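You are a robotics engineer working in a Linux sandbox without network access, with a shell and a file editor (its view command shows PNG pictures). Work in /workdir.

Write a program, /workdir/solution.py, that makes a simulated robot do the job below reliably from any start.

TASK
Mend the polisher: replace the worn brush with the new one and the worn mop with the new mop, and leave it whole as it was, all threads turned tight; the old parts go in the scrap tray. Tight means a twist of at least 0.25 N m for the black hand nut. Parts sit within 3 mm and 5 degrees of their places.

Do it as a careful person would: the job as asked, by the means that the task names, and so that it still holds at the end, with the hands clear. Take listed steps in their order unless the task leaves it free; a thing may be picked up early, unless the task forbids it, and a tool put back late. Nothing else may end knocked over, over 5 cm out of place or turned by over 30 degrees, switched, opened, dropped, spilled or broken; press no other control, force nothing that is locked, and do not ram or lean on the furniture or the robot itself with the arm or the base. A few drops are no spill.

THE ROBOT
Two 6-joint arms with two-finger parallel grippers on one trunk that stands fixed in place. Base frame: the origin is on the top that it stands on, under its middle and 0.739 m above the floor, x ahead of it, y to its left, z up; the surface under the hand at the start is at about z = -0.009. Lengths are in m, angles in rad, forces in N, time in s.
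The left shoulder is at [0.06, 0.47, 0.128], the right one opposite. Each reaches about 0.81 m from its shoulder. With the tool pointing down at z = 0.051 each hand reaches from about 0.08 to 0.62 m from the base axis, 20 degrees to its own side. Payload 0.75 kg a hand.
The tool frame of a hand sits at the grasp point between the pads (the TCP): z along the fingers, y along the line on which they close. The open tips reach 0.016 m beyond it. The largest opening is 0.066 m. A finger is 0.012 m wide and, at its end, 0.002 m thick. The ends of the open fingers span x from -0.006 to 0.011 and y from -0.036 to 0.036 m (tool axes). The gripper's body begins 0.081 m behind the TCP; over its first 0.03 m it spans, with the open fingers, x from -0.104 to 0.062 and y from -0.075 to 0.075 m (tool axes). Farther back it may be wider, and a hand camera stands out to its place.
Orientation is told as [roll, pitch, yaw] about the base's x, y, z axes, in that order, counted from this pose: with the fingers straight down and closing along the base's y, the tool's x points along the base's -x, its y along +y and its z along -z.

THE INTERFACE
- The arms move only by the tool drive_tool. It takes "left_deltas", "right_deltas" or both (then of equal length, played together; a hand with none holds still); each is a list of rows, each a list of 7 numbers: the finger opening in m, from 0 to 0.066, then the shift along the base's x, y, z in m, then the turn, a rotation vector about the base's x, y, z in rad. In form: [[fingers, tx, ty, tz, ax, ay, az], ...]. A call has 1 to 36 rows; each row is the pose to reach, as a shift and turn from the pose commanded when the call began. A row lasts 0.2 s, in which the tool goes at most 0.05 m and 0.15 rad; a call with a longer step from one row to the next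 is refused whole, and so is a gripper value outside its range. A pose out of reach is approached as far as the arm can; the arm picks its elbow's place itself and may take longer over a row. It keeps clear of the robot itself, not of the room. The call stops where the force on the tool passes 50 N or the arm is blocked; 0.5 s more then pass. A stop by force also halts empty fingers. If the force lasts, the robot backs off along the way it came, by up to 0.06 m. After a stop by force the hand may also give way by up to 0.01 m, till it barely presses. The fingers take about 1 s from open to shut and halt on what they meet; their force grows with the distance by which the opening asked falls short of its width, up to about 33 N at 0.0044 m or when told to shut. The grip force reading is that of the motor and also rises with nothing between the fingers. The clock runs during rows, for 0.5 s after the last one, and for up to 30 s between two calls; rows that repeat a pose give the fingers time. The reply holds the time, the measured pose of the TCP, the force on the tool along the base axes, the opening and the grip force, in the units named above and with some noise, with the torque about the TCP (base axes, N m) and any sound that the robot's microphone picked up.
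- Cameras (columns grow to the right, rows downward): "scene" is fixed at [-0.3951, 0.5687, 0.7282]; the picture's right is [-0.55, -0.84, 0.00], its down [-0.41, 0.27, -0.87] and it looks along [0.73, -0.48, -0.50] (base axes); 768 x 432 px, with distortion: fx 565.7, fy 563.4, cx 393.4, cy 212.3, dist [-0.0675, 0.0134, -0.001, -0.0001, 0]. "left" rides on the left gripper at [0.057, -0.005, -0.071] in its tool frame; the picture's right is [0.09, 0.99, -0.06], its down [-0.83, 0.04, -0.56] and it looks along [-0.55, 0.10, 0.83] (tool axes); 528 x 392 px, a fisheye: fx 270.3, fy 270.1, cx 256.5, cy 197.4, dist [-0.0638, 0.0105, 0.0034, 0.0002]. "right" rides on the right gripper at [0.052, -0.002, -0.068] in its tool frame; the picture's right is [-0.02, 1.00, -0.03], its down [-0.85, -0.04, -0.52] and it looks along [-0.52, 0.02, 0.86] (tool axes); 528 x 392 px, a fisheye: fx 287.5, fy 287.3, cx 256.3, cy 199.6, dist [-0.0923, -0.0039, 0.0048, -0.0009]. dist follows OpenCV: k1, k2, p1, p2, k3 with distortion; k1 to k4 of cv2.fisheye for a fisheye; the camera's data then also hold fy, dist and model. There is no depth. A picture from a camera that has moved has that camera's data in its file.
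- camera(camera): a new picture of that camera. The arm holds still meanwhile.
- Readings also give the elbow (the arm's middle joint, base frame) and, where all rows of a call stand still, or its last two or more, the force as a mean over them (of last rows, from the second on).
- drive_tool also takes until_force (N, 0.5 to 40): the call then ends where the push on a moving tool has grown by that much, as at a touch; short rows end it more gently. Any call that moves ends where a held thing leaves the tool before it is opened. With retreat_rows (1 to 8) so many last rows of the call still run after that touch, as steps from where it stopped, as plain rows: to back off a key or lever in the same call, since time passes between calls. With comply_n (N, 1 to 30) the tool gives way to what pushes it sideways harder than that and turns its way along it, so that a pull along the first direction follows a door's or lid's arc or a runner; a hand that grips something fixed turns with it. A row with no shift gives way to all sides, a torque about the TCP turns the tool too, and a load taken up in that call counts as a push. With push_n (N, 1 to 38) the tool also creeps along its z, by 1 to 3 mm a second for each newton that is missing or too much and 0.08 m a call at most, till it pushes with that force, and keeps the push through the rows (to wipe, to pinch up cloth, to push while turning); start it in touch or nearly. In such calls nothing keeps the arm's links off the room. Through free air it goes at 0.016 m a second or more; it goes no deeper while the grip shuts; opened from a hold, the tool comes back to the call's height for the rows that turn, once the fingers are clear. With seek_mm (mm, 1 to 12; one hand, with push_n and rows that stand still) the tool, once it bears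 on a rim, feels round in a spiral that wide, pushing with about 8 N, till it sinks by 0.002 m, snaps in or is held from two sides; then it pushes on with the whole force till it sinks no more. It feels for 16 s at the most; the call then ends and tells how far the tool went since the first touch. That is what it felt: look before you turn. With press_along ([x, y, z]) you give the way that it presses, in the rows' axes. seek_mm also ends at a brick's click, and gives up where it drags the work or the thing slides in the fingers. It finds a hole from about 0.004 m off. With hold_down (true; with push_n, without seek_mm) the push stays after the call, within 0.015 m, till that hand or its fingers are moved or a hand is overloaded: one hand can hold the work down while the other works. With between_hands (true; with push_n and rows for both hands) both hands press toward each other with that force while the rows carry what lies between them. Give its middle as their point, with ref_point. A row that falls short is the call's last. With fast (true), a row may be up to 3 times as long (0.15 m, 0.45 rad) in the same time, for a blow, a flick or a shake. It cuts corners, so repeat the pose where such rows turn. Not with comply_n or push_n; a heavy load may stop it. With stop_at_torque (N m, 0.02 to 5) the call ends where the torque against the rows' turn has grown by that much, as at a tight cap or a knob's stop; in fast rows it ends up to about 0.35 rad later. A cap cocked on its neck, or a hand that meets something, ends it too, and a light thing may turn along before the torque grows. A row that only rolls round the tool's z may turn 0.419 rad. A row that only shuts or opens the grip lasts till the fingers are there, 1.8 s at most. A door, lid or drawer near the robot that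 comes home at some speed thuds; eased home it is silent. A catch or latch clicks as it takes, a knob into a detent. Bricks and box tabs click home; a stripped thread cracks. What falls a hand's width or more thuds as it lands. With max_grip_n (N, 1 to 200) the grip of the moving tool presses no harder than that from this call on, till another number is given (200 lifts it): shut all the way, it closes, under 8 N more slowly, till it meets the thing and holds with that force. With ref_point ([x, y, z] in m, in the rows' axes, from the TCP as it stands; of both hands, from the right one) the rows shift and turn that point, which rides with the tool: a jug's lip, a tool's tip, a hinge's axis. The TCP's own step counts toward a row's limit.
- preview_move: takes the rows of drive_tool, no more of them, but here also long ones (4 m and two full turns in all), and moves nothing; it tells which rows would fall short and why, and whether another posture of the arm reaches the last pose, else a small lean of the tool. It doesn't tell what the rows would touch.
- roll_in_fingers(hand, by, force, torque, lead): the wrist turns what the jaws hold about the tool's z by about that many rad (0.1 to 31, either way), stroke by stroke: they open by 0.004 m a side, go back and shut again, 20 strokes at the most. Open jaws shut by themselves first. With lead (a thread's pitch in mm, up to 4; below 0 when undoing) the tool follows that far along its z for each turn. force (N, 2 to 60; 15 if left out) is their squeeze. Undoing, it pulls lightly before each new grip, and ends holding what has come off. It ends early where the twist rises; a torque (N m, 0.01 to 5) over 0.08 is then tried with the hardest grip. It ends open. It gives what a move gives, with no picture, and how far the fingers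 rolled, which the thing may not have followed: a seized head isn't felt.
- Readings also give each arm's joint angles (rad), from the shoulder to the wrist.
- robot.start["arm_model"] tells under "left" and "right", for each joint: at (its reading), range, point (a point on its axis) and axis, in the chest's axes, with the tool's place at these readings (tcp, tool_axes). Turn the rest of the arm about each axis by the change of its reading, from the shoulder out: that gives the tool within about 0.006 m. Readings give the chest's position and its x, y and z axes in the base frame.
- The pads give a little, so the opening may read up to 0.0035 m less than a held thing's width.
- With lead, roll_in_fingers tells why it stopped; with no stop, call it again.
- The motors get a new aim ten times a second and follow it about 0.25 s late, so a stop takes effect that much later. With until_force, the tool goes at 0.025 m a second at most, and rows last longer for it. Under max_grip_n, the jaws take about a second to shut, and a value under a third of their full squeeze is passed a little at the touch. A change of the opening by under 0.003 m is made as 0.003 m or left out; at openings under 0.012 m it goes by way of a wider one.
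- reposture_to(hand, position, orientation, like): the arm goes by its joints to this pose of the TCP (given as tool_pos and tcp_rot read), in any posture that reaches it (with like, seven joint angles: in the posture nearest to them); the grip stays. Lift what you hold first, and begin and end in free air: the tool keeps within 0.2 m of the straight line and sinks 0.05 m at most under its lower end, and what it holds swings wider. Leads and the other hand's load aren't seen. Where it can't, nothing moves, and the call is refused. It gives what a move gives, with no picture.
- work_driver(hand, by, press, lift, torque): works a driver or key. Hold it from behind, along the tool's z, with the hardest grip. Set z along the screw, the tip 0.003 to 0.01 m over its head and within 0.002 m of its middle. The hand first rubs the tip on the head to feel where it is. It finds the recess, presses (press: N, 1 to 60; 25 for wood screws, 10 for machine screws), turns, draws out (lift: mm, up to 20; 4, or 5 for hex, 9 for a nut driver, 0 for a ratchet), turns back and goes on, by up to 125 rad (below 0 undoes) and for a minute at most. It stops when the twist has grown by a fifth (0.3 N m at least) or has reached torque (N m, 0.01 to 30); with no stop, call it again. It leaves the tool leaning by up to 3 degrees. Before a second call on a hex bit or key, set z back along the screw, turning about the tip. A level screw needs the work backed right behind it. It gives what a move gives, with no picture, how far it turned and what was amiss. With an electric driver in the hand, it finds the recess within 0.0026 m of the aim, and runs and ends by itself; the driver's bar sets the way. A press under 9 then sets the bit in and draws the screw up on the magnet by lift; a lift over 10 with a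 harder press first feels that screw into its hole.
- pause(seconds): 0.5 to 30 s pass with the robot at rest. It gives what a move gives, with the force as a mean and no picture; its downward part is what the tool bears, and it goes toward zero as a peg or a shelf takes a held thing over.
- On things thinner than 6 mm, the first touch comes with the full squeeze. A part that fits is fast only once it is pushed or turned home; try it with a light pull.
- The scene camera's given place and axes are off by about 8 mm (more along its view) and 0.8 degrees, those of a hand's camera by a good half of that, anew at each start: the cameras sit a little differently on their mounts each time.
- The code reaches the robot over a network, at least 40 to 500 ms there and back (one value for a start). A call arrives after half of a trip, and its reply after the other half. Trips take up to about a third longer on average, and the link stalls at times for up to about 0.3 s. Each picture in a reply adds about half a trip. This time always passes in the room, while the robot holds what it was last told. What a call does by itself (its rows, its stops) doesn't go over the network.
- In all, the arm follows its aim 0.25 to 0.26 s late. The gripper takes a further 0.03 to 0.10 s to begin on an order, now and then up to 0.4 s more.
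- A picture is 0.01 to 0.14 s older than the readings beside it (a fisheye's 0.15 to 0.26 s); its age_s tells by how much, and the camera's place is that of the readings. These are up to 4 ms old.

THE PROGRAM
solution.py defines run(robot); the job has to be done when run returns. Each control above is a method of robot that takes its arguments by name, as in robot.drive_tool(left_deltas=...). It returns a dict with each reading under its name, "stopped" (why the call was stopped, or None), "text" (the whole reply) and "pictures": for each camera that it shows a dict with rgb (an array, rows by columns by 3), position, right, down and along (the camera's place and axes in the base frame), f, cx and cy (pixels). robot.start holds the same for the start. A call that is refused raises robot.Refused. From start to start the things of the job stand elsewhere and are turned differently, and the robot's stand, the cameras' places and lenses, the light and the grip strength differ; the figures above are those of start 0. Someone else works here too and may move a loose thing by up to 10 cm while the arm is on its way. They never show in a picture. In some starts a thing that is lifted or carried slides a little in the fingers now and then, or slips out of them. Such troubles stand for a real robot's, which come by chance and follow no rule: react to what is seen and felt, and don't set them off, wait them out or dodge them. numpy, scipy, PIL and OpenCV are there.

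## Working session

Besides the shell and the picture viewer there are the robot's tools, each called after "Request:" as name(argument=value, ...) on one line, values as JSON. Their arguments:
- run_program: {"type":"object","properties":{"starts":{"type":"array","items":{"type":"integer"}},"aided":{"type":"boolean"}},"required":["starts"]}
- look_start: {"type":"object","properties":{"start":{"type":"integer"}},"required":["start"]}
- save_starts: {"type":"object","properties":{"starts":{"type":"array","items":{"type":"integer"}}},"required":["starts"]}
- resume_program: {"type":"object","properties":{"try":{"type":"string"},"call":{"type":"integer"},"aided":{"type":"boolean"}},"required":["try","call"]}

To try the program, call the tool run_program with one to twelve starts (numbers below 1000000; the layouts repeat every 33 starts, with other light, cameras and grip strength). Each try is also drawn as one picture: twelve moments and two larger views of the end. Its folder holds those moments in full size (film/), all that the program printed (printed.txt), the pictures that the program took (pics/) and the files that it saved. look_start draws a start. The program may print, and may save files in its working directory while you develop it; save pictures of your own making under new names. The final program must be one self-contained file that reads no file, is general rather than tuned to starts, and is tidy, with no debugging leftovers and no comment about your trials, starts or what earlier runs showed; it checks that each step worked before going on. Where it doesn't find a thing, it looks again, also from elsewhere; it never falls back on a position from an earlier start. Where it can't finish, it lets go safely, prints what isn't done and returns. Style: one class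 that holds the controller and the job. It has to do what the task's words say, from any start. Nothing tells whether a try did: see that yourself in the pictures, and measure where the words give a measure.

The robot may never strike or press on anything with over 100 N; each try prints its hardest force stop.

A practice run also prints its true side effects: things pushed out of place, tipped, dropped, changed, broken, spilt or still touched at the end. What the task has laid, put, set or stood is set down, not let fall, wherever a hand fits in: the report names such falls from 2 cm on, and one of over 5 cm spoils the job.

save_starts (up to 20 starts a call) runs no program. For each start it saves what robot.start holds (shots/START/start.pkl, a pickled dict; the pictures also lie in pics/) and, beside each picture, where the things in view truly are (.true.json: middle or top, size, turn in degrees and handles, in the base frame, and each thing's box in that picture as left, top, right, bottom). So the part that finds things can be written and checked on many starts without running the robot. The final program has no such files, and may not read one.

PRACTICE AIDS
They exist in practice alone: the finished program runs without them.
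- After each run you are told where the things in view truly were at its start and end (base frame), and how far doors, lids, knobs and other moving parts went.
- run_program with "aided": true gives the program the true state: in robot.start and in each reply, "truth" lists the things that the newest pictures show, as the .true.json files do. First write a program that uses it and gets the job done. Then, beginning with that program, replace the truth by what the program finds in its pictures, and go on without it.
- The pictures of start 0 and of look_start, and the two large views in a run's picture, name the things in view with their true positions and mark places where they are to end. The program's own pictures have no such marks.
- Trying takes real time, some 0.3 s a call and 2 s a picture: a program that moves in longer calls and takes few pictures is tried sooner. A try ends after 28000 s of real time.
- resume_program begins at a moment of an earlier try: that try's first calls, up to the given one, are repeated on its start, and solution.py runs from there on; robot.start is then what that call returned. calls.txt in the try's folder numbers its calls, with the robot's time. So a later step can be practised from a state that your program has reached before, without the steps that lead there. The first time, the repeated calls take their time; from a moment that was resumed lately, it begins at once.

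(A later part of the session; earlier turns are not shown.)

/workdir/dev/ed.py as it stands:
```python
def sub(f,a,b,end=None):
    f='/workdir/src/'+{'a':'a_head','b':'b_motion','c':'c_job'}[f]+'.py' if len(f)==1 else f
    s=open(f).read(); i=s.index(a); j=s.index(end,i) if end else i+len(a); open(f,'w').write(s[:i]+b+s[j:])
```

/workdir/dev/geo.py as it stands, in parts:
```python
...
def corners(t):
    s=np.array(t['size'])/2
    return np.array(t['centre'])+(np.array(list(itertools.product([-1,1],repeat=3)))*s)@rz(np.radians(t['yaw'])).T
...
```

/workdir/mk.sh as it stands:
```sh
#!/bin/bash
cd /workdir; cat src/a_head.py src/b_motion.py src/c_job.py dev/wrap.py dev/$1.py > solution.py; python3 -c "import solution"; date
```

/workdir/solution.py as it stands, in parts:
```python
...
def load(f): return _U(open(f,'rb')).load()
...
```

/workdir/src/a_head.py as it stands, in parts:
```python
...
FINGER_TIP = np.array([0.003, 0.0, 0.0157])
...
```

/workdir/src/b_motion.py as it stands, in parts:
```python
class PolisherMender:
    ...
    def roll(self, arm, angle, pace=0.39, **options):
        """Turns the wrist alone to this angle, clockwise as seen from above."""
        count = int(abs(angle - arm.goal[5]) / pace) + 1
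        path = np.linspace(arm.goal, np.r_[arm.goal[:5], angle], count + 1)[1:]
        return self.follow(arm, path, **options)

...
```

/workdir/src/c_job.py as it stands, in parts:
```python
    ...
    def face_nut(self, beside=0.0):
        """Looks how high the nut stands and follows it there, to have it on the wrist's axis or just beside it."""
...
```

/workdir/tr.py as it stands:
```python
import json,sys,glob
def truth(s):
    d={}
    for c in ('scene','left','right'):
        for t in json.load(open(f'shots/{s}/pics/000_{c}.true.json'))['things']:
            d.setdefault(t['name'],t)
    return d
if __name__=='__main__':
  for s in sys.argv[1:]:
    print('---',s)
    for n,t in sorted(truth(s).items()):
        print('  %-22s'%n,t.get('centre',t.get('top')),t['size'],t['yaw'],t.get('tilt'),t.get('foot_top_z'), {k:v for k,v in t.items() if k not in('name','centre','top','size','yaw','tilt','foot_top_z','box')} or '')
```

```bash
cd /workdir && awk '$1>=625 && $1<=712' runs/026_start16/notes.txt | cut -c1-230
```

```text
626 950.8 stack [ 0.3222 -0.0249  0.1996  0.9694] [(5, 0.63, 0.63)] rise -0.042285104637403315
631 966.6 STOP stopped in row 35 (right hand): the torque grew by the amount asked; the commanded pose is now the measured one ['drive', 'follow', 'follow', 'roll', 'stroke', 'run_nut_down']
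631 966.6 stroke 2.70 twist 0.00 q6 1.33 rise -0.0 pol -88.0 p [ 0.3212 -0.0243  0.2034] F [ -6.1 -11.3  -1.2] T [ 0.23 -0.15  0.  ] gap 0.0322 [0.319, -0.024, 0.192] [0.182, 0.201] -87.0 0
636 971.9 stack [ 0.3227 -0.0252  0.1996  0.9694] [(5, 0.7, 0.7)] rise -0.6662816191790712
640 975.5 stack [ 0.3224 -0.025   0.1996  0.9694] [(5, 0.71, 0.71)] rise -0.8658406816715774
646 982.5 tighten twist 0.12 q6 0.007 lag 0.019 pol -88.0 p [ 0.3234 -0.0237  0.206 ] F [ 7.2 12.9 24.1] T [-0.12  0.16  0.12] gap 0.0318 [0.319, -0.024, 0.192] [0.182, 0.201] -87.0 0
647 983.6 tighten twist 0.20 q6 0.020 lag 0.026 pol -88.0 p [ 0.3236 -0.0236  0.2057] F [ 8.7 11.4 24. ] T [-0.13  0.1   0.2 ] gap 0.0318 [0.319, -0.024, 0.192] [0.182, 0.201] -87.0 0
648 984.7 tighten twist 0.21 q6 0.042 lag 0.024 pol -88.0 p [ 0.3235 -0.0237  0.2059] F [ 7.9 12.4 22.9] T [-0.14  0.14  0.21] gap 0.0318 [0.319, -0.024, 0.192] [0.182, 0.201] -88.0 0
649 985.8 tighten twist 0.20 q6 0.061 lag 0.025 pol -88.0 p [ 0.3233 -0.0238  0.2058] F [-2.5 -6.4 12.4] T [ 0.24 -0.2   0.2 ] gap 0.0318 [0.319, -0.024, 0.192] [0.182, 0.201] -89.0 0
650 986.9 tighten twist 0.31 q6 0.080 lag 0.025 pol -88.0 p [ 0.3235 -0.0239  0.2058] F [ 2.9  2.1 16.7] T [0.23 0.17 0.3 ] gap 0.0318 [0.319, -0.024, 0.191] [0.182, 0.201] -90.0 0
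651 988.0 tighten twist 0.26 q6 0.096 lag 0.029 pol -88.0 p [ 0.3236 -0.0239  0.2057] F [ 7.4 11.9 23.7] T [-0.21  0.08  0.26] gap 0.0318 [0.319, -0.024, 0.191] [0.182, 0.201] -90.0 0
652 989.1 tighten twist 0.21 q6 0.112 lag 0.033 pol -88.0 p [ 0.3234 -0.0237  0.2055] F [-2.9 -6.9 12.3] T [ 0.23 -0.25  0.21] gap 0.0318 [0.319, -0.024, 0.191] [0.182, 0.201] -91.0 0
653 990.3 tighten twist 0.32 q6 0.134 lag 0.032 pol -88.0 p [ 0.3236 -0.0238  0.2055] F [ 2.4  3.9 16.7] T [0.11 0.22 0.31] gap 0.0318 [0.319, -0.024, 0.191] [0.182, 0.201] -92.0 0
654 991.4 tighten twist 0.27 q6 0.147 lag 0.038 pol -88.0 p [ 0.3235 -0.024   0.2054] F [ 8.6 12.8 23.4] T [-0.15  0.15  0.27] gap 0.0318 [0.319, -0.024, 0.191] [0.182, 0.201] -93.0 0
655 992.5 tighten twist 0.30 q6 0.168 lag 0.037 pol -88.0 p [ 0.3235 -0.024   0.2055] F [ 7.3 11.8 23.4] T [-0.19  0.14  0.3 ] gap 0.0318 [0.319, -0.024, 0.191] [0.182, 0.201] -94.0 0
656 993.6 tighten twist 0.28 q6 0.184 lag 0.041 pol -88.0 p [ 0.3234 -0.0239  0.2054] F [ 4.7  6.7 20.8] T [0.   0.02 0.28] gap 0.0318 [0.319, -0.024, 0.191] [0.182, 0.201] -94.0 0
657 994.7 tighten twist 0.30 q6 0.206 lag 0.039 pol -88.0 p [ 0.3235 -0.0241  0.2051] F [-2.8 -6.2 11.7] T [ 0.31 -0.13  0.3 ] gap 0.0318 [0.319, -0.024, 0.191] [0.182, 0.201] -95.0 0
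658 995.8 tighten twist 0.38 q6 0.225 lag 0.040 pol -88.0 p [ 0.3236 -0.0241  0.2054] F [ 5.   7.9 19.9] T [ 0.23 -0.04  0.38] gap 0.0318 [0.319, -0.024, 0.191] [0.182, 0.201] -96.0 0
659 996.9 tighten twist 0.38 q6 0.241 lag 0.044 pol -88.0 p [ 0.3235 -0.0241  0.2053] F [ 8.2 12.5 23. ] T [-0.08  0.07  0.38] gap 0.0318 [0.319, -0.024, 0.191] [0.182, 0.201] -97.0 0
663 1000.4 stack [ 0.3224 -0.0252  0.1996  0.9694] [(5, 0.72, 0.74)] rise -0.952883609505601
666 1004.1 tighten twist 0.14 q6 0.001 lag 0.019 pol -88.0 p [ 0.3234 -0.0238  0.2087] F [ 7.6 12.9 22.9] T [-0.15  0.07  0.14] gap 0.0329 [0.319, -0.024, 0.191] [0.182, 0.201] -97.0 0
667 1005.1 tighten twist 0.16 q6 0.025 lag 0.015 pol -88.0 p [ 0.3233 -0.0241  0.2084] F [-0.4 -0.7 14.7] T [ 0.07 -0.02  0.16] gap 0.0329 [0.319, -0.024, 0.191] [0.182, 0.201] -97.0 0
668 1006.3 tighten twist 0.14 q6 0.045 lag 0.015 pol -88.0 p [ 0.3231 -0.0242  0.208 ] F [-1.7 -4.  14.5] T [ 0.22 -0.19  0.14] gap 0.0329 [0.319, -0.024, 0.191] [0.182, 0.201] -97.0 0
669 1007.4 tighten twist 0.07 q6 0.066 lag 0.013 pol -88.0 p [ 0.3233 -0.0244  0.2075] F [-2.3 -2.8 13.7] T [ 0.22 -0.17  0.07] gap 0.0329 [0.319, -0.024, 0.191] [0.182, 0.201] -97.0 0
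670 1008.5 tighten twist 0.11 q6 0.089 lag 0.011 pol -88.0 p [ 0.3231 -0.0246  0.2073] F [ 7.1 11.7 22.4] T [-0.07  0.22  0.11] gap 0.0329 [0.319, -0.024, 0.191] [0.182, 0.201] -97.0 0
671 1009.6 tighten twist -0.09 q6 0.119 lag 0.001 pol -88.0 p [ 0.3229 -0.0246  0.2066] F [ 5.7 10.8 22.5] T [ 0.03  0.16 -0.1 ] gap 0.0326 [0.319, -0.024, 0.191] [0.182, 0.201] -97.0 0
672 1010.7 tighten twist -0.04 q6 0.142 lag -0.002 pol -88.0 p [ 0.3227 -0.0249  0.2061] F [ 6.9 12.1 22.1] T [-0.11  0.23 -0.04] gap 0.0322 [0.319, -0.024, 0.191] [0.182, 0.201] -97.0 0
673 1011.8 tighten twist 0.07 q6 0.159 lag 0.001 pol -88.0 p [ 0.3228 -0.025   0.206 ] F [ 0.9  0.3 15.5] T [0.35 0.03 0.06] gap 0.0322 [0.319, -0.024, 0.191] [0.182, 0.201] -97.0 0
674 1012.9 tighten twist 0.14 q6 0.166 lag 0.014 pol -88.0 p [ 0.3227 -0.0248  0.206 ] F [-4.2 -9.6 10.8] T [ 0.32 -0.05  0.13] gap 0.0318 [0.319, -0.024, 0.191] [0.182, 0.201] -97.0 0
675 1014.0 tighten twist 0.16 q6 0.181 lag 0.019 pol -88.0 p [ 0.3226 -0.0249  0.2059] F [-4.5 -8.3 10.3] T [ 0.3  -0.01  0.15] gap 0.0318 [0.319, -0.024, 0.191] [0.182, 0.201] -97.0 0
676 1015.1 tighten twist 0.21 q6 0.192 lag 0.028 pol -88.0 p [ 0.3227 -0.0249  0.2058] F [ 0.6 -0.3 16.1] T [ 0.17 -0.2   0.21] gap 0.0318 [0.319, -0.024, 0.191] [0.182, 0.201] -97.0 0
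677 1016.3 tighten twist 0.29 q6 0.209 lag 0.030 pol -88.0 p [ 0.3228 -0.0251  0.2054] F [-5.1 -8.7 11.5] T [ 0.28 -0.02  0.28] gap 0.0318 [0.318, -0.024, 0.191] [0.182, 0.201] -97.0 0
678 1017.4 tighten twist 0.36 q6 0.222 lag 0.038 pol -88.0 p [ 0.3226 -0.025   0.2052] F [ 2.3  3.3 16.6] T [-0.09  0.24  0.35] gap 0.0318 [0.318, -0.024, 0.191] [0.182, 0.201] -98.0 0
679 1018.5 tighten twist 0.32 q6 0.236 lag 0.043 pol -88.0 p [ 0.3226 -0.025   0.2053] F [-4.5 -8.1 10.6] T [ 0.16 -0.19  0.32] gap 0.0318 [0.318, -0.024, 0.191] [0.182, 0.201] -98.0 0
683 1022.2 stack [ 0.3222 -0.0254  0.1996  0.9694] [(5, 0.74, 0.74)] rise -0.7662084912191149
689 1029.9 tighten twist 0.13 q6 0.002 lag 0.020 pol -88.0 p [ 0.3237 -0.023   0.2031] F [ 6.5 11.9 22.8] T [-0.13  0.12  0.13] gap 0.0333 [0.318, -0.024, 0.191] [0.182, 0.201] -98.0 0
690 1031.0 tighten twist 0.08 q6 0.021 lag 0.020 pol -88.0 p [ 0.3238 -0.0232  0.2027] F [ 8.1 11.8 22.9] T [-0.15  0.14  0.08] gap 0.0329 [0.318, -0.024, 0.191] [0.182, 0.201] -98.0 0
691 1032.1 tighten twist 0.10 q6 0.049 lag 0.013 pol -88.0 p [ 0.3236 -0.0234  0.2021] F [ 7.1 11.2 22.8] T [-0.18  0.12  0.1 ] gap 0.0329 [0.318, -0.024, 0.191] [0.182, 0.201] -98.0 0
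692 1033.2 tighten twist 0.16 q6 0.059 lag 0.022 pol -88.0 p [ 0.3237 -0.0234  0.2021] F [ 3.7  6.  19.1] T [ 0.15 -0.03  0.16] gap 0.0329 [0.318, -0.025, 0.191] [0.182, 0.201] -98.0 0
693 1034.3 tighten twist 0.04 q6 0.089 lag 0.013 pol -88.0 p [ 0.3236 -0.0237  0.2015] F [-4.  -7.4 11.8] T [ 0.21 -0.13  0.04] gap 0.0329 [0.318, -0.025, 0.191] [0.182, 0.201] -98.0 0
694 1035.4 tighten twist 0.05 q6 0.112 lag 0.010 pol -88.0 p [ 0.3236 -0.0239  0.2009] F [-1.9 -3.5 13.4] T [ 0.22 -0.15  0.05] gap 0.0326 [0.318, -0.025, 0.191] [0.182, 0.201] -98.0 0
695 1036.5 tighten twist 0.13 q6 0.131 lag 0.011 pol -88.0 p [ 0.3236 -0.0239  0.2006] F [ 3.6  5.5 18.5] T [0.   0.16 0.13] gap 0.0326 [0.318, -0.025, 0.191] [0.182, 0.201] -98.0 0
696 1037.7 tighten twist 0.02 q6 0.152 lag 0.010 pol -88.0 p [ 0.3235 -0.0239  0.2002] F [ 6.7 10.3 21.3] T [-0.24 -0.02  0.03] gap 0.0326 [0.318, -0.025, 0.191] [0.182, 0.201] -98.0 0
697 1038.8 tighten twist -0.08 q6 0.187 lag -0.005 pol -88.0 p [ 0.3234 -0.0241  0.1999] F [-2.4 -1.9 14.5] T [ 0.31  0.   -0.09] gap 0.0318 [0.318, -0.025, 0.191] [0.182, 0.201] -98.0 0
698 1039.8 tighten twist -0.06 q6 0.199 lag 0.003 pol -88.0 p [ 0.3235 -0.024   0.1995] F [ 6.4 10.3 20.7] T [-0.22  0.06 -0.06] gap 0.0318 [0.318, -0.025, 0.191] [0.182, 0.201] -98.0 0
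699 1041.0 tighten twist -0.01 q6 0.213 lag 0.009 pol -88.0 p [ 0.3232 -0.0242  0.199 ] F [ 6.4  9.7 22.2] T [-0.26  0.05 -0.01] gap 0.0318 [0.318, -0.025, 0.191] [0.182, 0.201] -98.0 0
700 1042.1 tighten twist 0.08 q6 0.227 lag 0.015 pol -88.0 p [ 0.3233 -0.0244  0.1988] F [-4.5 -8.4 10.4] T [ 0.16 -0.18  0.08] gap 0.0318 [0.318, -0.025, 0.191] [0.182, 0.201] -98.0 0
701 1043.2 tighten twist 0.19 q6 0.241 lag 0.021 pol -88.0 p [ 0.3234 -0.0242  0.1985] F [ 5.3  8.5 20.3] T [-0.2   0.18  0.19] gap 0.0318 [0.318, -0.025, 0.191] [0.182, 0.201] -98.0 0
702 1044.3 tighten twist 0.23 q6 0.251 lag 0.031 pol -88.0 p [ 0.3233 -0.0243  0.1982] F [ 5.4  9.3 20.7] T [-0.19  0.13  0.23] gap 0.0318 [0.318, -0.025, 0.191] [0.182, 0.201] -98.0 0
706 1047.8 stack [ 0.3221 -0.0253  0.1996  0.9694] [(5, 0.69, 0.69)] rise -1.1132835006179782
711 1053.6 tighten twist 0.14 q6 -0.004 lag 0.021 pol -88.0 p [ 0.324  -0.0222  0.2043] F [ 8.1 12.3 23.2] T [-0.18  0.11  0.14] gap 0.0333 [0.318, -0.025, 0.191] [0.182, 0.201] -98.0 0
712 1054.8 tighten twist 0.15 q6 0.014 lag 0.022 pol -88.0 p [ 0.3242 -0.0226  0.2039] F [ 7.4 12.6 22.2] T [-0.17  0.12  0.15] gap 0.0329 [0.318, -0.025, 0.191] [0.182, 0.201] -98.0 0
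```

```bash
cd /workdir && python - <<'E'
import sys; sys.path.insert(0,'dev')
from ed import sub
sub('a','from dataclasses import dataclass\n','from dataclasses import dataclass\nfrom itertools import cycle\n')
sub('a','SEATED_TWIST = 0.25\n','GRIP_ANGLES = (-0.28, -0.05, 0.18, -0.2, 0.03)\nSEATED_TWIST = 0.25\n')
sub('b','        self.nut_rise = 0.0\n','        self.nut_rise = 0.0\n        self.grip_angles = cycle(GRIP_ANGLES)\n')
sub('c','''    def face_nut(self, beside=0.0):
        """Looks how high the nut stands and follows it there, to have it on the wrist's axis or just beside it."""
        arm = self.right
        self.roll(arm, 0)
''','''    def face_nut(self, beside=0.0, angle=0.0):
        """Looks how high the nut stands and follows it there, to have it on the wrist's axis or just beside it."""
        arm = self.right
        self.roll(arm, angle)
''')
sub('c','''        """Turns the nut on in small steps with the middle of the pads; tells the twist that it reached."""
        arm, twists = self.right, [0.0]
        self.face_nut(FINGER_TIP[0])
''','''        """Turns the nut on in small steps with the middle of the pads; tells the twist that it reached.

        Each grip starts at another angle, since the pads can slide off the nut's corners.
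        """
        arm, twists = self.right, [0.0]
        self.face_nut(FINGER_TIP[0], next(self.grip_angles))
''')
E
./mk.sh x7; timeout 200 python dev/mock.py 3
```

```text
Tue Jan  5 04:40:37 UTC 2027
The polisher is mended.
3 t 808 pics 113 elbow -0.490 on: ['flange', 'hand nut', 'new brush', 'new mop'] rise 0.0 cpu 45
```

Request:
run_program(starts=[16,21,23,24,25,26,29,30,32,11,5], aided=true)

```text
start 16: the program ran to its end; ended at 1119 s after 756 calls; force stops 0; side effects: none; picture: runs/027_start16/film.png
truly, at the start (base frame, m): black disc brush middle [0.319, -0.024, 0.094], turned -88.0 degrees; new brush middle [0.247, 0.107, 0.015], turned 71.0 degrees; new mop middle [0.324, 0.426, 0.005], turned 5.0 degrees; steel flange middle [0.319, -0.024, 0.177], turned -88.0 degrees; black hand nut middle [0.319, -0.024, 0.193], turned -108.0 degrees; worn brush middle [0.319, -0.024, 0.126], turned -88.0 degrees; worn mop middle [0.319, -0.024, 0.157], turned -88.0 degrees; scrap top [0.336, -0.324, 0.003], turned 95.0 degrees; scrap tray middle [0.336, -0.324, 0.014], turned 95.0 degrees; polisher leaflet middle [0.552, 0.315, 0.123], turned -86.0 degrees
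truly, at the end (base frame, m): black disc brush middle [0.319, -0.024, 0.094], turned -88.0 degrees; new brush middle [0.319, -0.024, 0.126], turned 23.0 degrees; new mop middle [0.319, -0.024, 0.156], turned -75.0 degrees; steel flange middle [0.318, -0.023, 0.177], turned -100.0 degrees; black hand nut middle [0.319, -0.024, 0.191], turned 8.0 degrees; worn brush middle [0.292, -0.332, 0.02], turned -126.0 degrees; worn mop middle [0.394, -0.322, 0.018], turned -125.0 degrees; scrap top [0.337, -0.324, 0.003], turned 95.0 degrees; scrap tray middle [0.337, -0.324, 0.014], turned 95.0 degrees; polisher leaflet middle [0.552, 0.315, 0.123], turned -86.0 degrees; shoe polisher middle [0.319, -0.024, 0.098], turned -88.0 degrees
The polisher is mended.

start 21: the program ran to its end; ended at 1118 s after 732 calls; force stops 0; side effects: none; picture: runs/027_start21/film.png
truly, at the start (base frame, m): black disc brush middle [0.326, -0.015, 0.099], turned -88.0 degrees; new brush middle [0.328, 0.17, 0.016], turned -74.0 degrees; new mop middle [0.382, 0.433, 0.006], turned 105.0 degrees; steel flange middle [0.326, -0.015, 0.185], turned -88.0 degrees; black hand nut middle [0.326, -0.015, 0.201], turned -88.0 degrees; worn brush middle [0.326, -0.015, 0.133], turned -88.0 degrees; worn mop middle [0.326, -0.015, 0.164], turned -88.0 degrees; scrap top [0.346, -0.318, 0.003], turned 93.0 degrees; scrap tray middle [0.346, -0.318, 0.014], turned 93.0 degrees; polisher leaflet middle [0.576, 0.303, 0.123], turned -88.0 degrees
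truly, at the end (base frame, m): black disc brush middle [0.326, -0.014, 0.098], turned -88.0 degrees; new brush middle [0.326, -0.014, 0.132], turned -128.0 degrees; new mop middle [0.326, -0.014, 0.164], turned 7.0 degrees; steel flange middle [0.326, -0.014, 0.185], turned -91.0 degrees; black hand nut middle [0.326, -0.015, 0.201], turned -21.0 degrees; worn brush middle [0.313, -0.298, 0.02], turned -117.0 degrees; worn mop middle [0.4, -0.312, 0.018], turned -123.0 degrees; scrap top [0.348, -0.317, 0.003], turned 93.0 degrees; scrap tray middle [0.348, -0.317, 0.013], turned 93.0 degrees; polisher leaflet middle [0.576, 0.303, 0.123], turned -88.0 degrees
The polisher is mended.

start 23: the program ran to its end; ended at 1357 s after 990 calls; force stops 0; side effects: none; picture: runs/027_start23/film.png
truly, at the start (base frame, m): black disc brush middle [0.345, 0.011, 0.095], turned -94.0 degrees; new brush middle [0.251, 0.239, 0.016], turned -43.0 degrees; new mop middle [0.383, 0.46, 0.006], turned -118.0 degrees; steel flange middle [0.345, 0.011, 0.178], turned -94.0 degrees; black hand nut middle [0.345, 0.011, 0.193], turned -94.0 degrees; worn brush middle [0.345, 0.011, 0.128], turned -94.0 degrees; worn mop middle [0.345, 0.011, 0.158], turned -94.0 degrees; scrap top [0.376, -0.261, 0.004], turned 101.0 degrees; shoe polisher middle [0.345, 0.011, 0.099], turned -94.0 degrees; scrap tray middle [0.376, -0.261, 0.014], turned 101.0 degrees; polisher work board middle [0.35, 0.018, -0.005], turned -86.0 degrees; polisher leaflet middle [0.593, 0.355, 0.124], turned -88.0 degrees
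truly, at the end (base frame, m): black disc brush middle [0.34, 0.019, 0.095], turned -102.0 degrees; new brush middle [0.34, 0.019, 0.127], turned -103.0 degrees; new mop middle [0.339, 0.02, 0.158], turned 133.0 degrees; steel flange middle [0.34, 0.019, 0.178], turned -106.0 degrees; black hand nut middle [0.34, 0.019, 0.193], turned -134.0 degrees; worn brush middle [0.333, -0.27, 0.02], turned -119.0 degrees; worn mop middle [0.432, -0.249, 0.018], turned -162.0 degrees; scrap top [0.377, -0.26, 0.004], turned 101.0 degrees; scrap tray middle [0.377, -0.26, 0.014], turned 101.0 degrees; polisher leaflet middle [0.593, 0.355, 0.124], turned -88.0 degrees; shoe polisher middle [0.34, 0.019, 0.099], turned -102.0 degrees
Trouble: the worn mop doesn't lie where it was put.
The polisher is mended.

start 24: the program ran to its end; ended at 969 s after 747 calls; force stops 0; side effects: none; picture: runs/027_start24/film.png
truly, at the start (base frame, m): black disc brush middle [0.355, -0.037, 0.105], turned -93.0 degrees; new brush middle [0.272, 0.183, 0.024], turned -105.0 degrees; new mop middle [0.342, 0.44, 0.013], turned -114.0 degrees; steel flange middle [0.355, -0.037, 0.191], turned -93.0 degrees; black hand nut middle [0.355, -0.037, 0.206], turned 8.0 degrees; worn brush middle [0.355, -0.037, 0.138], turned -93.0 degrees; worn mop middle [0.355, -0.037, 0.17], turned -93.0 degrees; scrap top [0.327, -0.317, 0.011], turned 88.0 degrees; scrap tray middle [0.327, -0.317, 0.021], turned 88.0 degrees
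truly, at the end (base frame, m): black disc brush middle [0.354, -0.037, 0.105], turned -94.0 degrees; new brush middle [0.355, -0.037, 0.138], turned -146.0 degrees; new mop middle [0.354, -0.037, 0.169], turned 145.0 degrees; steel flange middle [0.354, -0.037, 0.191], turned -103.0 degrees; black hand nut middle [0.354, -0.037, 0.206], turned 3.0 degrees; worn brush middle [0.274, -0.314, 0.028], turned -81.0 degrees; worn mop middle [0.387, -0.326, 0.026], turned -126.0 degrees; scrap top [0.327, -0.317, 0.011], turned 88.0 degrees; scrap tray middle [0.327, -0.317, 0.021], turned 88.0 degrees; polisher leaflet middle [0.602, 0.234, 0.131], turned -93.0 degrees; shoe polisher middle [0.354, -0.037, 0.109], turned -93.0 degrees
The polisher is mended.

start 25: the program ran to its end; ended at 955 s after 707 calls; force stops 0; side effects: none; picture: runs/027_start25/film.png
truly, at the start (base frame, m): black disc brush middle [0.339, -0.034, 0.098], turned -87.0 degrees; new brush middle [0.354, 0.133, 0.018], turned -66.0 degrees; new mop middle [0.229, 0.262, 0.016], turned -75.0 degrees; steel flange middle [0.339, -0.034, 0.183], turned -87.0 degrees; black hand nut middle [0.339, -0.034, 0.2], turned 29.0 degrees; worn brush middle [0.339, -0.034, 0.131], turned -87.0 degrees; worn mop middle [0.339, -0.034, 0.162], turned -87.0 degrees; scrap top [0.336, -0.324, 0.006], turned 91.0 degrees; shoe polisher middle [0.339, -0.034, 0.102], turned -87.0 degrees; polisher work board middle [0.329, -0.025, -0.003], turned -89.0 degrees; scrap tray middle [0.336, -0.324, 0.016], turned 91.0 degrees; polisher leaflet middle [0.578, 0.253, 0.126], turned -90.0 degrees
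truly, at the end (base frame, m): black disc brush middle [0.339, -0.035, 0.098], turned -87.0 degrees; new brush middle [0.338, -0.035, 0.131], turned -126.0 degrees; new mop middle [0.339, -0.035, 0.162], turned -131.0 degrees; steel flange middle [0.338, -0.035, 0.183], turned -90.0 degrees; black hand nut middle [0.338, -0.035, 0.198], turned -33.0 degrees; worn brush middle [0.286, -0.323, 0.022], turned -111.0 degrees; worn mop middle [0.392, -0.322, 0.02], turned -120.0 degrees; scrap top [0.336, -0.324, 0.006], turned 91.0 degrees; scrap tray middle [0.336, -0.324, 0.016], turned 91.0 degrees; polisher leaflet middle [0.578, 0.253, 0.126], turned -90.0 degrees; shoe polisher middle [0.338, -0.035, 0.102], turned -86.0 degrees
The polisher is mended.

start 26: the program ran to its end; ended at 1074 s after 683 calls; force stops 0; side effects: none; picture: runs/027_start26/film.png
truly, at the start (base frame, m): black disc brush middle [0.338, -0.068, 0.098], turned -95.0 degrees; new brush middle [0.277, 0.132, 0.018], turned 26.0 degrees; new mop middle [0.397, 0.4, 0.008], turned 77.0 degrees; steel flange middle [0.338, -0.068, 0.183], turned -95.0 degrees; black hand nut middle [0.338, -0.068, 0.201], turned 127.0 degrees; worn brush middle [0.338, -0.068, 0.131], turned -95.0 degrees; worn mop middle [0.338, -0.068, 0.163], turned -95.0 degrees; scrap top [0.307, -0.35, 0.006], turned 87.0 degrees; shoe polisher middle [0.338, -0.068, 0.102], turned -95.0 degrees; polisher work board middle [0.322, -0.054, -0.003], turned -93.0 degrees; scrap tray middle [0.307, -0.35, 0.017], turned 87.0 degrees; polisher leaflet middle [0.594, 0.285, 0.126], turned -93.0 degrees
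truly, at the end (base frame, m): black disc brush middle [0.338, -0.068, 0.098], turned -97.0 degrees; new brush middle [0.338, -0.068, 0.131], turned -24.0 degrees; new mop middle [0.338, -0.068, 0.162], turned -19.0 degrees; steel flange middle [0.338, -0.069, 0.183], turned -103.0 degrees; black hand nut middle [0.338, -0.068, 0.198], turned -20.0 degrees; worn brush middle [0.257, -0.348, 0.023], turned -128.0 degrees; worn mop middle [0.362, -0.352, 0.021], turned -130.0 degrees; scrap top [0.308, -0.35, 0.006], turned 87.0 degrees; scrap tray middle [0.308, -0.35, 0.017], turned 87.0 degrees; polisher leaflet middle [0.594, 0.285, 0.126], turned -93.0 degrees; shoe polisher middle [0.338, -0.068, 0.102], turned -95.0 degrees; polisher work board middle [0.322, -0.055, -0.003], turned -93.0 degrees
The polisher is mended.

start 29: the program ran to its end; ended at 1531 s after 847 calls; force stops 0; side effects: bp mop was dropped, not set down; picture: runs/027_start29/film.png
truly, at the start (base frame, m): black disc brush middle [0.348, 0.009, 0.092], turned -88.0 degrees; new brush middle [0.262, 0.152, 0.016], turned 143.0 degrees; new mop middle [0.235, 0.305, 0.014], turned 9.0 degrees; steel flange middle [0.348, 0.009, 0.173], turned -88.0 degrees; black hand nut middle [0.348, 0.009, 0.188], turned 3.0 degrees; worn brush middle [0.348, 0.009, 0.124], turned -88.0 degrees; worn mop middle [0.348, 0.009, 0.153], turned -88.0 degrees; scrap top [0.342, -0.273, 0.004], turned 95.0 degrees; shoe polisher middle [0.348, 0.009, 0.096], turned -88.0 degrees; polisher work board middle [0.338, 0.009, -0.004], turned -88.0 degrees; scrap tray middle [0.342, -0.273, 0.014], turned 95.0 degrees
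truly, at the end (base frame, m): black disc brush middle [0.349, 0.009, 0.092], turned -92.0 degrees; new brush middle [0.349, 0.009, 0.124], turned 98.0 degrees; new mop middle [0.202, 0.204, 0.013], turned 2.0 degrees; steel flange middle [0.349, 0.008, 0.173], turned -100.0 degrees; black hand nut middle [0.349, 0.009, 0.187], turned -72.0 degrees; worn brush middle [0.309, -0.277, 0.02], turned -119.0 degrees; worn mop middle [0.349, 0.009, 0.153], turned -92.0 degrees; scrap top [0.343, -0.273, 0.004], turned 95.0 degrees; scrap tray middle [0.343, -0.273, 0.014], turned 95.0 degrees; polisher leaflet middle [0.582, 0.334, 0.124], turned -89.0 degrees
Trouble: the new mop slipped out of the fingers.
Trouble: row 1 steps farther than a row can; nothing moved.
The polisher is mended.

start 30: the program ran to its end; ended at 1117 s after 741 calls; force stops 0; side effects: bp mop was dropped, not set down; picture: runs/027_start30/film.png
truly, at the start (base frame, m): black disc brush middle [0.332, -0.008, 0.094], turned -89.0 degrees; new brush middle [0.291, 0.187, 0.017], turned -123.0 degrees; new mop middle [0.242, 0.44, 0.007], turned 11.0 degrees; steel flange middle [0.332, -0.008, 0.176], turned -89.0 degrees; black hand nut middle [0.332, -0.008, 0.191], turned -80.0 degrees; worn brush middle [0.332, -0.008, 0.126], turned -89.0 degrees; worn mop middle [0.332, -0.008, 0.156], turned -89.0 degrees; scrap top [0.333, -0.302, 0.006], turned 97.0 degrees; scrap tray middle [0.333, -0.302, 0.017], turned 97.0 degrees; shoe polisher middle [0.332, -0.008, 0.098], turned -89.0 degrees; polisher leaflet middle [0.569, 0.299, 0.125], turned -89.0 degrees; polisher work board middle [0.322, -0.008, -0.003], turned -89.0 degrees
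truly, at the end (base frame, m): black disc brush middle [0.332, -0.007, 0.094], turned -89.0 degrees; new brush middle [0.332, -0.008, 0.126], turned -176.0 degrees; new mop middle [0.298, 0.35, 0.015], turned -3.0 degrees; steel flange middle [0.332, -0.007, 0.175], turned -96.0 degrees; black hand nut middle [0.332, -0.008, 0.19], turned -15.0 degrees; worn brush middle [0.282, -0.301, 0.022], turned -100.0 degrees; worn mop middle [0.332, -0.008, 0.156], turned -90.0 degrees; scrap top [0.334, -0.302, 0.006], turned 97.0 degrees; scrap tray middle [0.334, -0.302, 0.017], turned 97.0 degrees; polisher leaflet middle [0.569, 0.299, 0.125], turned -89.0 degrees
The polisher is mended.

start 32: the program ran to its end; ended at 1114 s after 809 calls; force stops 0; side effects: none; picture: runs/027_start32/film.png
truly, at the start (base frame, m): black disc brush middle [0.344, -0.013, 0.108], turned -91.0 degrees; new brush middle [0.363, 0.13, 0.026], turned 62.0 degrees; new mop middle [0.435, 0.402, 0.015], turned 133.0 degrees; steel flange middle [0.344, -0.013, 0.196], turned -91.0 degrees; black hand nut middle [0.344, -0.013, 0.214], turned -70.0 degrees; worn brush middle [0.344, -0.013, 0.142], turned -91.0 degrees; worn mop middle [0.344, -0.013, 0.175], turned -91.0 degrees; scrap top [0.293, -0.322, 0.013], turned 85.0 degrees; scrap tray middle [0.293, -0.322, 0.022], turned 85.0 degrees; polisher leaflet middle [0.607, 0.272, 0.133], turned -98.0 degrees
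truly, at the end (base frame, m): black disc brush middle [0.345, -0.012, 0.108], turned -92.0 degrees; new brush middle [0.345, -0.012, 0.142], turned 2.0 degrees; new mop middle [0.345, -0.012, 0.174], turned 33.0 degrees; steel flange middle [0.345, -0.012, 0.196], turned -99.0 degrees; black hand nut middle [0.345, -0.012, 0.211], turned 6.0 degrees; worn brush middle [0.235, -0.322, 0.03], turned -25.0 degrees; worn mop middle [0.344, -0.324, 0.028], turned -125.0 degrees; scrap top [0.293, -0.321, 0.013], turned 85.0 degrees; scrap tray middle [0.293, -0.321, 0.022], turned 85.0 degrees; polisher leaflet middle [0.607, 0.272, 0.133], turned -98.0 degrees; shoe polisher middle [0.345, -0.012, 0.113], turned -92.0 degrees
The polisher is mended.

start 11: the program ran to its end; ended at 1193 s after 744 calls; force stops 0; side effects: none; picture: runs/027_start11/film.png
truly, at the start (base frame, m): black disc brush middle [0.348, -0.065, 0.1], turned -92.0 degrees; new brush middle [0.328, 0.132, 0.024], turned -176.0 degrees; new mop middle [0.254, 0.355, 0.017], turned 100.0 degrees; steel flange middle [0.348, -0.065, 0.182], turned -92.0 degrees; black hand nut middle [0.348, -0.065, 0.197], turned 163.0 degrees; worn brush middle [0.348, -0.065, 0.132], turned -92.0 degrees; worn mop middle [0.348, -0.065, 0.162], turned -92.0 degrees; scrap top [0.328, -0.381, 0.012], turned 86.0 degrees; shoe polisher middle [0.348, -0.065, 0.104], turned -92.0 degrees; polisher work board middle [0.338, -0.064, 0.003], turned -92.0 degrees; scrap tray middle [0.328, -0.381, 0.022], turned 86.0 degrees
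truly, at the end (base frame, m): black disc brush middle [0.349, -0.064, 0.1], turned -91.0 degrees; new brush middle [0.349, -0.064, 0.132], turned 132.0 degrees; new mop middle [0.349, -0.064, 0.161], turned 27.0 degrees; steel flange middle [0.349, -0.064, 0.181], turned -93.0 degrees; black hand nut middle [0.349, -0.064, 0.196], turned -96.0 degrees; worn brush middle [0.279, -0.381, 0.028], turned -128.0 degrees; worn mop middle [0.382, -0.384, 0.026], turned -132.0 degrees; scrap top [0.33, -0.38, 0.012], turned 86.0 degrees; scrap tray middle [0.33, -0.38, 0.022], turned 86.0 degrees; shoe polisher middle [0.349, -0.064, 0.104], turned -92.0 degrees; polisher work board middle [0.339, -0.064, 0.003], turned -92.0 degrees; polisher leaflet middle [0.615, 0.157, 0.132], turned -91.0 degrees
Trouble: the fingers didn't get the hand nut.
The polisher is mended.

start 5: the program ran to its end; ended at 1117 s after 795 calls; force stops 0; side effects: none; picture: runs/027_start5/film.png
truly, at the start (base frame, m): black disc brush middle [0.379, -0.05, 0.098], turned -101.0 degrees; new brush middle [0.356, 0.173, 0.021], turned 70.0 degrees; new mop middle [0.188, 0.229, 0.014], turned 71.0 degrees; steel flange middle [0.379, -0.05, 0.18], turned -101.0 degrees; black hand nut middle [0.379, -0.05, 0.195], turned -101.0 degrees; worn brush middle [0.379, -0.05, 0.13], turned -101.0 degrees; worn mop middle [0.379, -0.05, 0.16], turned -101.0 degrees; scrap top [0.374, -0.36, 0.009], turned 95.0 degrees; shoe polisher middle [0.379, -0.05, 0.102], turned -101.0 degrees; polisher work board middle [0.368, -0.039, 0.001], turned -85.0 degrees; scrap tray middle [0.374, -0.36, 0.018], turned 95.0 degrees
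truly, at the end (base frame, m): black disc brush middle [0.379, -0.049, 0.098], turned -102.0 degrees; new brush middle [0.38, -0.049, 0.13], turned 4.0 degrees; new mop middle [0.379, -0.049, 0.16], turned 26.0 degrees; steel flange middle [0.38, -0.049, 0.18], turned -97.0 degrees; black hand nut middle [0.379, -0.049, 0.194], turned -9.0 degrees; worn brush middle [0.324, -0.366, 0.025], turned -136.0 degrees; worn mop middle [0.428, -0.357, 0.023], turned -138.0 degrees; scrap top [0.375, -0.359, 0.009], turned 95.0 degrees; scrap tray middle [0.375, -0.359, 0.018], turned 95.0 degrees; polisher leaflet middle [0.599, 0.256, 0.129], turned -85.0 degrees; shoe polisher middle [0.379, -0.049, 0.102], turned -101.0 degrees
Trouble: the hand nut sticks on the spindle.
The polisher is mended.
```

```bash
cd /workdir; n=$(grep -n "CHECKPOINT mount \['new brush'\]" runs/027_start30/notes.txt | cut -d: -f1); sed -n "$n,+32p" runs/027_start30/notes.txt | grep -v '^  ' | cut -c1-250; echo ------; n=$(grep -n "CHECKPOINT mount \['new brush'\]" runs/027_start29/notes.txt | cut -d: -f1); sed -n "$n,+100p" runs/027_start29/notes.txt | grep -v '^  ' | grep -v ' lower ' | cut -c1-250
```

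```text
384 573.0 CHECKPOINT mount ['new brush'] 05:04:15
391 586.6 spot [ 0.114   0.05   -0.0071] 0.018017536181026687 False
397 595.0 lying new mop [0.2414 0.4385 0.0151 0.     0.    ] [0.7318] [0.6703] ([0.242, 0.44, 0.007], [-0.007, 0.021], 11.0, 0)
403 609.4 lying new mop [ 0.2419  0.4366  0.0181 -0.      0.    ] [0.8444] [0.7855] ([0.242, 0.44, 0.007], [-0.007, 0.021], 11.0, 0)
408 616.5 grasp p [0.247  0.4353 0.0232] e [ 0.2 -0.4  0.3] [-0.1 -0.1  0.1] F [-2.3 -0.6 12.8] T [-0.01  0.2   0.08] gap 0.043 [0.242, 0.44, 0.007] [-0.007, 0.021] 11.0 0
411 619.6 inhand new mop [ 0.7  0.  -0.7 -0.  -0.  38.5] [0.9138] ([0.243, 0.44, 0.018], [0.003, 0.032], 12.0, 0)
414 627.4 lower 3.3 [-219.5   57. ] p [0.1158 0.0445 0.0264] F [ 1.9 -2.5  3.2] T [ 0.2  -0.06 -0.06] gap 0.0274 [0.12, 0.051, 0.009] [-0.006, 0.024] -60.0 1
415 628.5 lower 0.9 [-219.6   56.8] p [0.1157 0.0443 0.024 ] F [ 1.1 -1.8  7.8] T [ 0.3   0.08 -0.05] gap 0.0274 [0.12, 0.051, 0.007] [-0.008, 0.021] -60.0 1
416 629.7 lower 0.7 [-219.9   56.5] p [0.1155 0.0441 0.0238] F [ 0.7 -3.1 16.4] T [ 0.55  0.32 -0.05] gap 0.0274 [0.12, 0.051, 0.007] [-0.008, 0.021] -60.0 1
420 638.0 CHECKPOINT handed 05:05:25
426 646.9 stack [ 0.3348 -0.008   0.1938  0.9478] [(2, 0.61, 0.0), (3, 0.38, 0.0)] rise nan
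432 656.1 lying new mop [0.1052 0.0242 0.0181 0.1797 0.0299] [0.0726] [0.0014] ([0.298, 0.35, 0.015], [0.001, 0.03], -3.0, 0)
432 656.1 lying new mop [ 0.0476 -0.0115  0.025  -0.2129 -0.0245] [0.1356] [0.0051] ([0.298, 0.35, 0.015], [0.001, 0.03], -3.0, 0)
438 667.0 lying new mop [ 0.396  -0.2889  0.0156  0.0956 -0.0754] [0.7106] [0.7154] ([0.298, 0.35, 0.015], [0.001, 0.03], -3.0, 0)
444 681.6 lying new mop [ 0.3881 -0.2906  0.0325  0.     -0.    ] [0.6402] [0.6626] ([0.298, 0.35, 0.015], [0.001, 0.03], -3.0, 0)
448 687.9 grasp p [ 0.3899 -0.2901  0.0385] e [ 0.7 -0.1  0.2] [ 0.1 -0.  -0.3] F [-0.3  1.1  5. ] T [-0.13  0.29 -0.03] gap 0.043 [0.298, 0.35, 0.015] [0.001, 0.03] -3.0 0
451 690.5 inhand new mop [-0.1 -0.1 -0.3  0.  -0.  -2.6] [0.6895] ([0.298, 0.35, 0.015], [0.001, 0.03], -3.0, 0)
452 695.3 CHECKPOINT over spindle 05:06:25
453 695.3 inhand new mop [-0.  -0.   0.3 -0.  -0.  -1.8] [0.6209] ([0.298, 0.35, 0.015], [0.001, 0.03], -3.0, 0)
457 700.8 lower 47.4 [1.1 0.8] p [ 0.3371 -0.005   0.2218] F [12.8 21.   7.8] T [-0.23  0.22  0.01] gap 0.0285 [0.298, 0.35, 0.015] [0.001, 0.03] -3.0 0
458 701.9 lower 44.1 [0.9 0.4] p [ 0.3368 -0.0054  0.2186] F [10.3 18.6  6.6] T [-0.22  0.21  0.05] gap 0.0285 [0.298, 0.35, 0.015] [0.001, 0.03] -3.0 0
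459 703.1 lower 39.4 [0.9 0.5] p [ 0.3368 -0.0053  0.2138] F [12.  21.3  7.5] T [-0.26  0.21  0.02] gap 0.0285 [0.298, 0.35, 0.015] [0.001, 0.03] -3.0 0
460 704.2 lower 36.3 [0.7 0.4] p [ 0.3366 -0.0055  0.2107] F [12.2 21.4  7. ] T [-0.27  0.18 -0.01] gap 0.0285 [0.298, 0.35, 0.015] [0.001, 0.03] -3.0 0
461 705.4 lower 34.0 [0.6 0.3] p [ 0.3365 -0.0056  0.2084] F [ 9.4 15.2  3.7] T [-0.23  0.2   0.04] gap 0.0285 [0.298, 0.35, 0.015] [0.001, 0.03] -3.0 0
462 706.5 lower 30.6 [0.7 0.4] p [ 0.3365 -0.0055  0.205 ] F [10.  18.9  8.4] T [-0.29  0.19  0.03] gap 0.0285 [0.298, 0.35, 0.015] [0.001, 0.03] -3.0 0
463 707.8 lower 29.9 [0.5 0.2] p [ 0.3363 -0.0058  0.2044] F [10.9 16.4  9.8] T [-0.32  0.27  0.03] gap 0.0285 [0.298, 0.35, 0.015] [0.001, 0.03] -3.0 0
464 709.0 lower 26.1 [ 0.2 -0.4] p [ 0.336  -0.0064  0.2006] F [ 6.6 10.8  4.6] T [-0.31  0.25  0.04] gap 0.0285 [0.298, 0.35, 0.015] [0.001, 0.03] -3.0 0
465 710.5 lower 18.0 [ 0.  -0.1] p [ 0.3358 -0.0062  0.1924] F [ 8.7 13.5 10.2] T [-0.36  0.21  0.  ] gap 0.0285 [0.298, 0.35, 0.015] [0.001, 0.03] -3.0 0
466 712.1 lower 15.3 [ 0.1 -0.1] p [ 0.3356 -0.0066  0.1897] F [2.1 2.5 7.1] T [-0.31  0.26  0.02] gap 0.0285 [0.298, 0.35, 0.015] [0.001, 0.03] -3.0 0
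467 713.6 lower 2.1 [ 0.2 -0.3] p [ 0.3358 -0.0066  0.1766] F [4.6 7.2 5.7] T [-0.31  0.19  0.04] gap 0.0285 [0.298, 0.35, 0.015] [0.001, 0.03] -3.0 0
468 714.8 lower 0.6 [ 0.3 -0.4] p [ 0.3358 -0.0067  0.175 ] F [ 4.9  9.2 10.3] T [-0.41  0.25  0.03] gap 0.0285 [0.298, 0.35, 0.015] [0.001, 0.03] -3.0 0
469 715.9 lower 0.6 [ 0.4 -0.2] p [ 0.3358 -0.0067  0.1751] F [ 4.7  8.6 13.6] T [-0.5   0.33  0.04] gap 0.0285 [0.298, 0.35, 0.015] [0.001, 0.03] -3.0 0
478 726.4 stack [ 0.335  -0.0083  0.1954  0.9478] [(2, 0.41, 0.0), (3, 0.59, 0.0)] rise nan
------
418 760.6 CHECKPOINT mount ['new brush'] 05:12:37
425 775.9 spot [ 0.13   -0.002  -0.0179] 0.018504299357673136 False
431 786.7 lying new mop [0.2319 0.3006 0.0215 0.     0.    ] [0.8605] [0.6121] ([0.235, 0.305, 0.014], [0.0, 0.028], 9.0, 0)
437 803.5 lying new mop [0.233  0.3015 0.0241 0.     0.    ] [0.8314] [0.7751] ([0.235, 0.305, 0.014], [0.0, 0.028], 9.0, 0)
441 810.7 grasp p [0.2347 0.2988 0.0293] e [-0.8 -0.4  0.5] [0.1 0.1 0.1] F [0.1 1.2 9.9] T [0.13 0.42 0.03] gap 0.0435 [0.235, 0.305, 0.014] [0.0, 0.028] 9.0 0
444 813.8 inhand new mop [ 1.3  0.1 -1.  -0.  -0.  -9.7] [0.8228] ([0.235, 0.304, 0.025], [0.01, 0.039], 12.0, 0)
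445 817.8 STOP stopped in row 8 (left hand): the held thing left the tool; the commanded pose is now the measured one ['drive', 'follow', 'follow', 'route', 'travel', 'set_down']
445 817.8 TROUBLE the new mop slipped out of the fingers
Traceback (most recent call last):
RuntimeError: the new mop slipped out of the fingers
445 817.8 CHECKPOINT trouble 05:13:40
461 844.3 stack [0.3517 0.0142 0.1842 0.9541] [(2, 0.55, 0.0), (3, 0.32, 0.0)] rise nan
467 855.1 lying new mop [0.1735 0.1166 0.0045 0.127  0.1175] [0.08] [0.0917] ([0.202, 0.204, 0.013], [-0.001, 0.028], 2.0, 0)
467 855.1 lying new mop [ 0.2014  0.2077  0.0172 -0.     -0.    ] [0.7628] [0.8506] ([0.202, 0.204, 0.013], [-0.001, 0.028], 2.0, 0)
467 855.1 TROUBLE row 1 steps farther than a row can; nothing moved
Traceback (most recent call last):
Refused: row 1 steps farther than a row can; nothing moved
467 855.1 CHECKPOINT trouble 05:14:12
483 885.5 stack [0.3517 0.0142 0.184  0.9541] [(2, 0.56, 0.0), (3, 0.34, 0.0)] rise nan
489 896.3 lying new mop [0.1728 0.1167 0.0044 0.     0.    ] [0.0771] [0.096] ([0.202, 0.204, 0.013], [-0.001, 0.028], 2.0, 0)
489 896.3 lying new mop [ 0.2014  0.208   0.017  -0.     -0.    ] [0.7955] [0.8551] ([0.202, 0.204, 0.013], [-0.001, 0.028], 2.0, 0)
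495 909.5 lying new mop [ 0.4321 -0.2596  0.0008  0.2068 -0.1835] [0.6864] [0.704] ([0.202, 0.204, 0.013], [-0.001, 0.028], 2.0, 0)
501 926.6 lying new mop [ 0.4161 -0.264   0.0254 -0.     -0.    ] [0.6495] [0.6802] ([0.202, 0.204, 0.013], [-0.001, 0.028], 2.0, 0)
508 938.2 grasp p [ 0.4175 -0.2629  0.0325] e [1.4 1.1 1. ] [-0.1 -0.1  0.3] F [-5.1 -2.1 13.8] T [-0.44  0.19  0.  ] gap 0.0435 [0.202, 0.204, 0.013] [-0.001, 0.028] 2.0 0
511 941.4 inhand new mop [ 1.5 -0.   0.8 -0.  -0.  -2.7] [0.6181] ([0.202, 0.204, 0.013], [-0.001, 0.028], 2.0, 0)
512 946.7 CHECKPOINT over spindle 05:15:58
513 946.7 inhand new mop [ 0.9 -0.  -0.8  0.  -0.  -4.1] [0.4959] ([0.202, 0.204, 0.013], [-0.001, 0.028], 2.0, 0)
```

```bash
cd /workdir && cat dev/calls.py; python dev/calls.py 027_start30 415 422 | cut -c1-420; python - <<'E'
import sys; sys.path.insert(0,'/workdir')
from solution import *
L=load('runs/027_start30/log.pkl')
for n,name,kw,rep,st in L['log']:
    if 416<=n<=421:
        rows=kw.get('left_deltas') or kw.get('right_deltas')
        print(n,rep['t'],name,{k:v for k,v in kw.items() if 'deltas' not in k},len(rows),np.round(rows[0],4),rep['left_finger_gap'],rep['left_grip_force'],[l[:200] for l in rep['text'].split('\n') if not l.startswith(('left_','right_','chest','t:')) and 'joints allow' not in l][:4])
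E
```

```text
import sys; sys.path.insert(0,'/workdir/dev')
from ov import *
L=load(f'/workdir/runs/{sys.argv[1]}/log.pkl')
for n,name,kw,r,st in L['log']:
    if int(sys.argv[2])<=n<=int(sys.argv[3]):
        side='left' if 'left_deltas' in kw or kw.get('hand')=='left' else 'right'
        print(n,r.get('t'),name[:5],len(kw.get(side+'_deltas',[])),[b for b in st if b not in('drive','follow','route','line','look')][:2],r.get(side+'_tool_pos',''),r.get(side+'_finger_gap',''),r.get('stopped') or '',[l for l in r['text'].split('\n') if not l.startswith(('left_','right_','left joints','right joints','t:','chest'))] if name!='camera' else '')
415 628.5 drive 2 ['shift', 'lower'] [0.1232, 0.0453, 0.03] 0.0274  []
416 629.7 drive 2 ['shift', 'lower'] [0.1231, 0.0451, 0.0299] 0.0274  []
417 630.7 drive 1 ['bear', 'let_go'] [0.1236, 0.0422, 0.0322] 0.0274  []
418 631.9 drive 1 ['set_fingers', 'let_go'] [0.1235, 0.0416, 0.0321] 0.0414  []
419 633.4 drive 4 ['let_go', 'set_down'] [0.1245, 0.0407, 0.0715] 0.0414  []
420 638.0 drive 19 ['travel', 'rest'] [0.3026, 0.3849, 0.3033] 0.0414  ['heard: thud']
421 641.7 drive 15 ['travel', 'views_from'] [0.3317, -0.0078, 0.2432] 0.066  []
422 643.0 drive 3 ['roll', 'views_from'] [0.3322, -0.0073, 0.2369] 0.066  []
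416 629.7 drive_tool {} 2 [ 0.     -0.     -0.0001 -0.004  -0.      0.0002 -0.0003] 0.0274 33.2 []
417 630.7 drive_tool {} 1 [ 0.      0.0023 -0.0065  0.015  -0.0286 -0.006  -0.0036] 0.0274 32.7 []
418 631.9 drive_tool {'max_grip_n': 200} 1 [0.0414 0.     0.     0.     0.     0.     0.    ] 0.0414 0.0 []
419 633.4 drive_tool {} 4 [ 0.0414  0.0003 -0.0019  0.0183 -0.0116 -0.0019  0.0008] 0.0414 0.0 []
420 638.0 drive_tool {} 19 [ 0.0414  0.0001 -0.0002  0.0158 -0.0003 -0.0005  0.0017] 0.0414 0.0 ['heard: thud']
421 641.7 drive_tool {} 15 [ 0.066   0.0046  0.0297 -0.003   0.0086 -0.0075  0.0523] 0.0414 0.0 []
```

```bash
cd /workdir && grep -A40 "TROUBLE row 1" runs/027_start29/notes.txt | grep -E '^\s+File' | cut -c1-120; python dev/calls.py 027_start29 461 469 | cut -c1-300
```

```text
  File "solution.py", line 1268, in attempt
  File "solution.py", line 1230, in mount
  File "solution.py", line 1060, in pick_up
  File "solution.py", line 809, in find_lying
  File "solution.py", line 712, in views_from
  File "solution.py", line 612, in travel
  File "solution.py", line 568, in route
  File "solution.py", line 1329, in follow
  File "solution.py", line 554, in follow
  File "solution.py", line 504, in drive
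  File "solution.py", line 1309, in call
461 844.3 drive 3 ['roll', 'views_from'] [0.3523, 0.0072, 0.2362] 0.0655  []
462 848.5 drive 15 ['travel', 'views_from'] [0.1844, 0.1371, 0.0804] 0.0655  []
463 850.1 drive 3 ['roll', 'views_from'] [0.1836, 0.1354, 0.0753] 0.0655  []
464 None camer 0 ['views_from', 'find_lying']    
465 852.8 drive 5 ['roll', 'views_from'] [0.1841, 0.1358, 0.0738] 0.0655  []
466 None camer 0 ['views_from', 'find_lying']    
467 855.1 drive 3 ['roll', 'views_from'] [0.184, 0.1362, 0.0738] 0.0655  []
468 858.5 drive 1 ['bear', 'let_go'] [0.2991, 0.385, 0.3094] 0.0389  []
469 859.9 drive 1 ['set_fingers', 'let_go'] [0.2991, 0.3853, 0.3095] 0.0531  []
```

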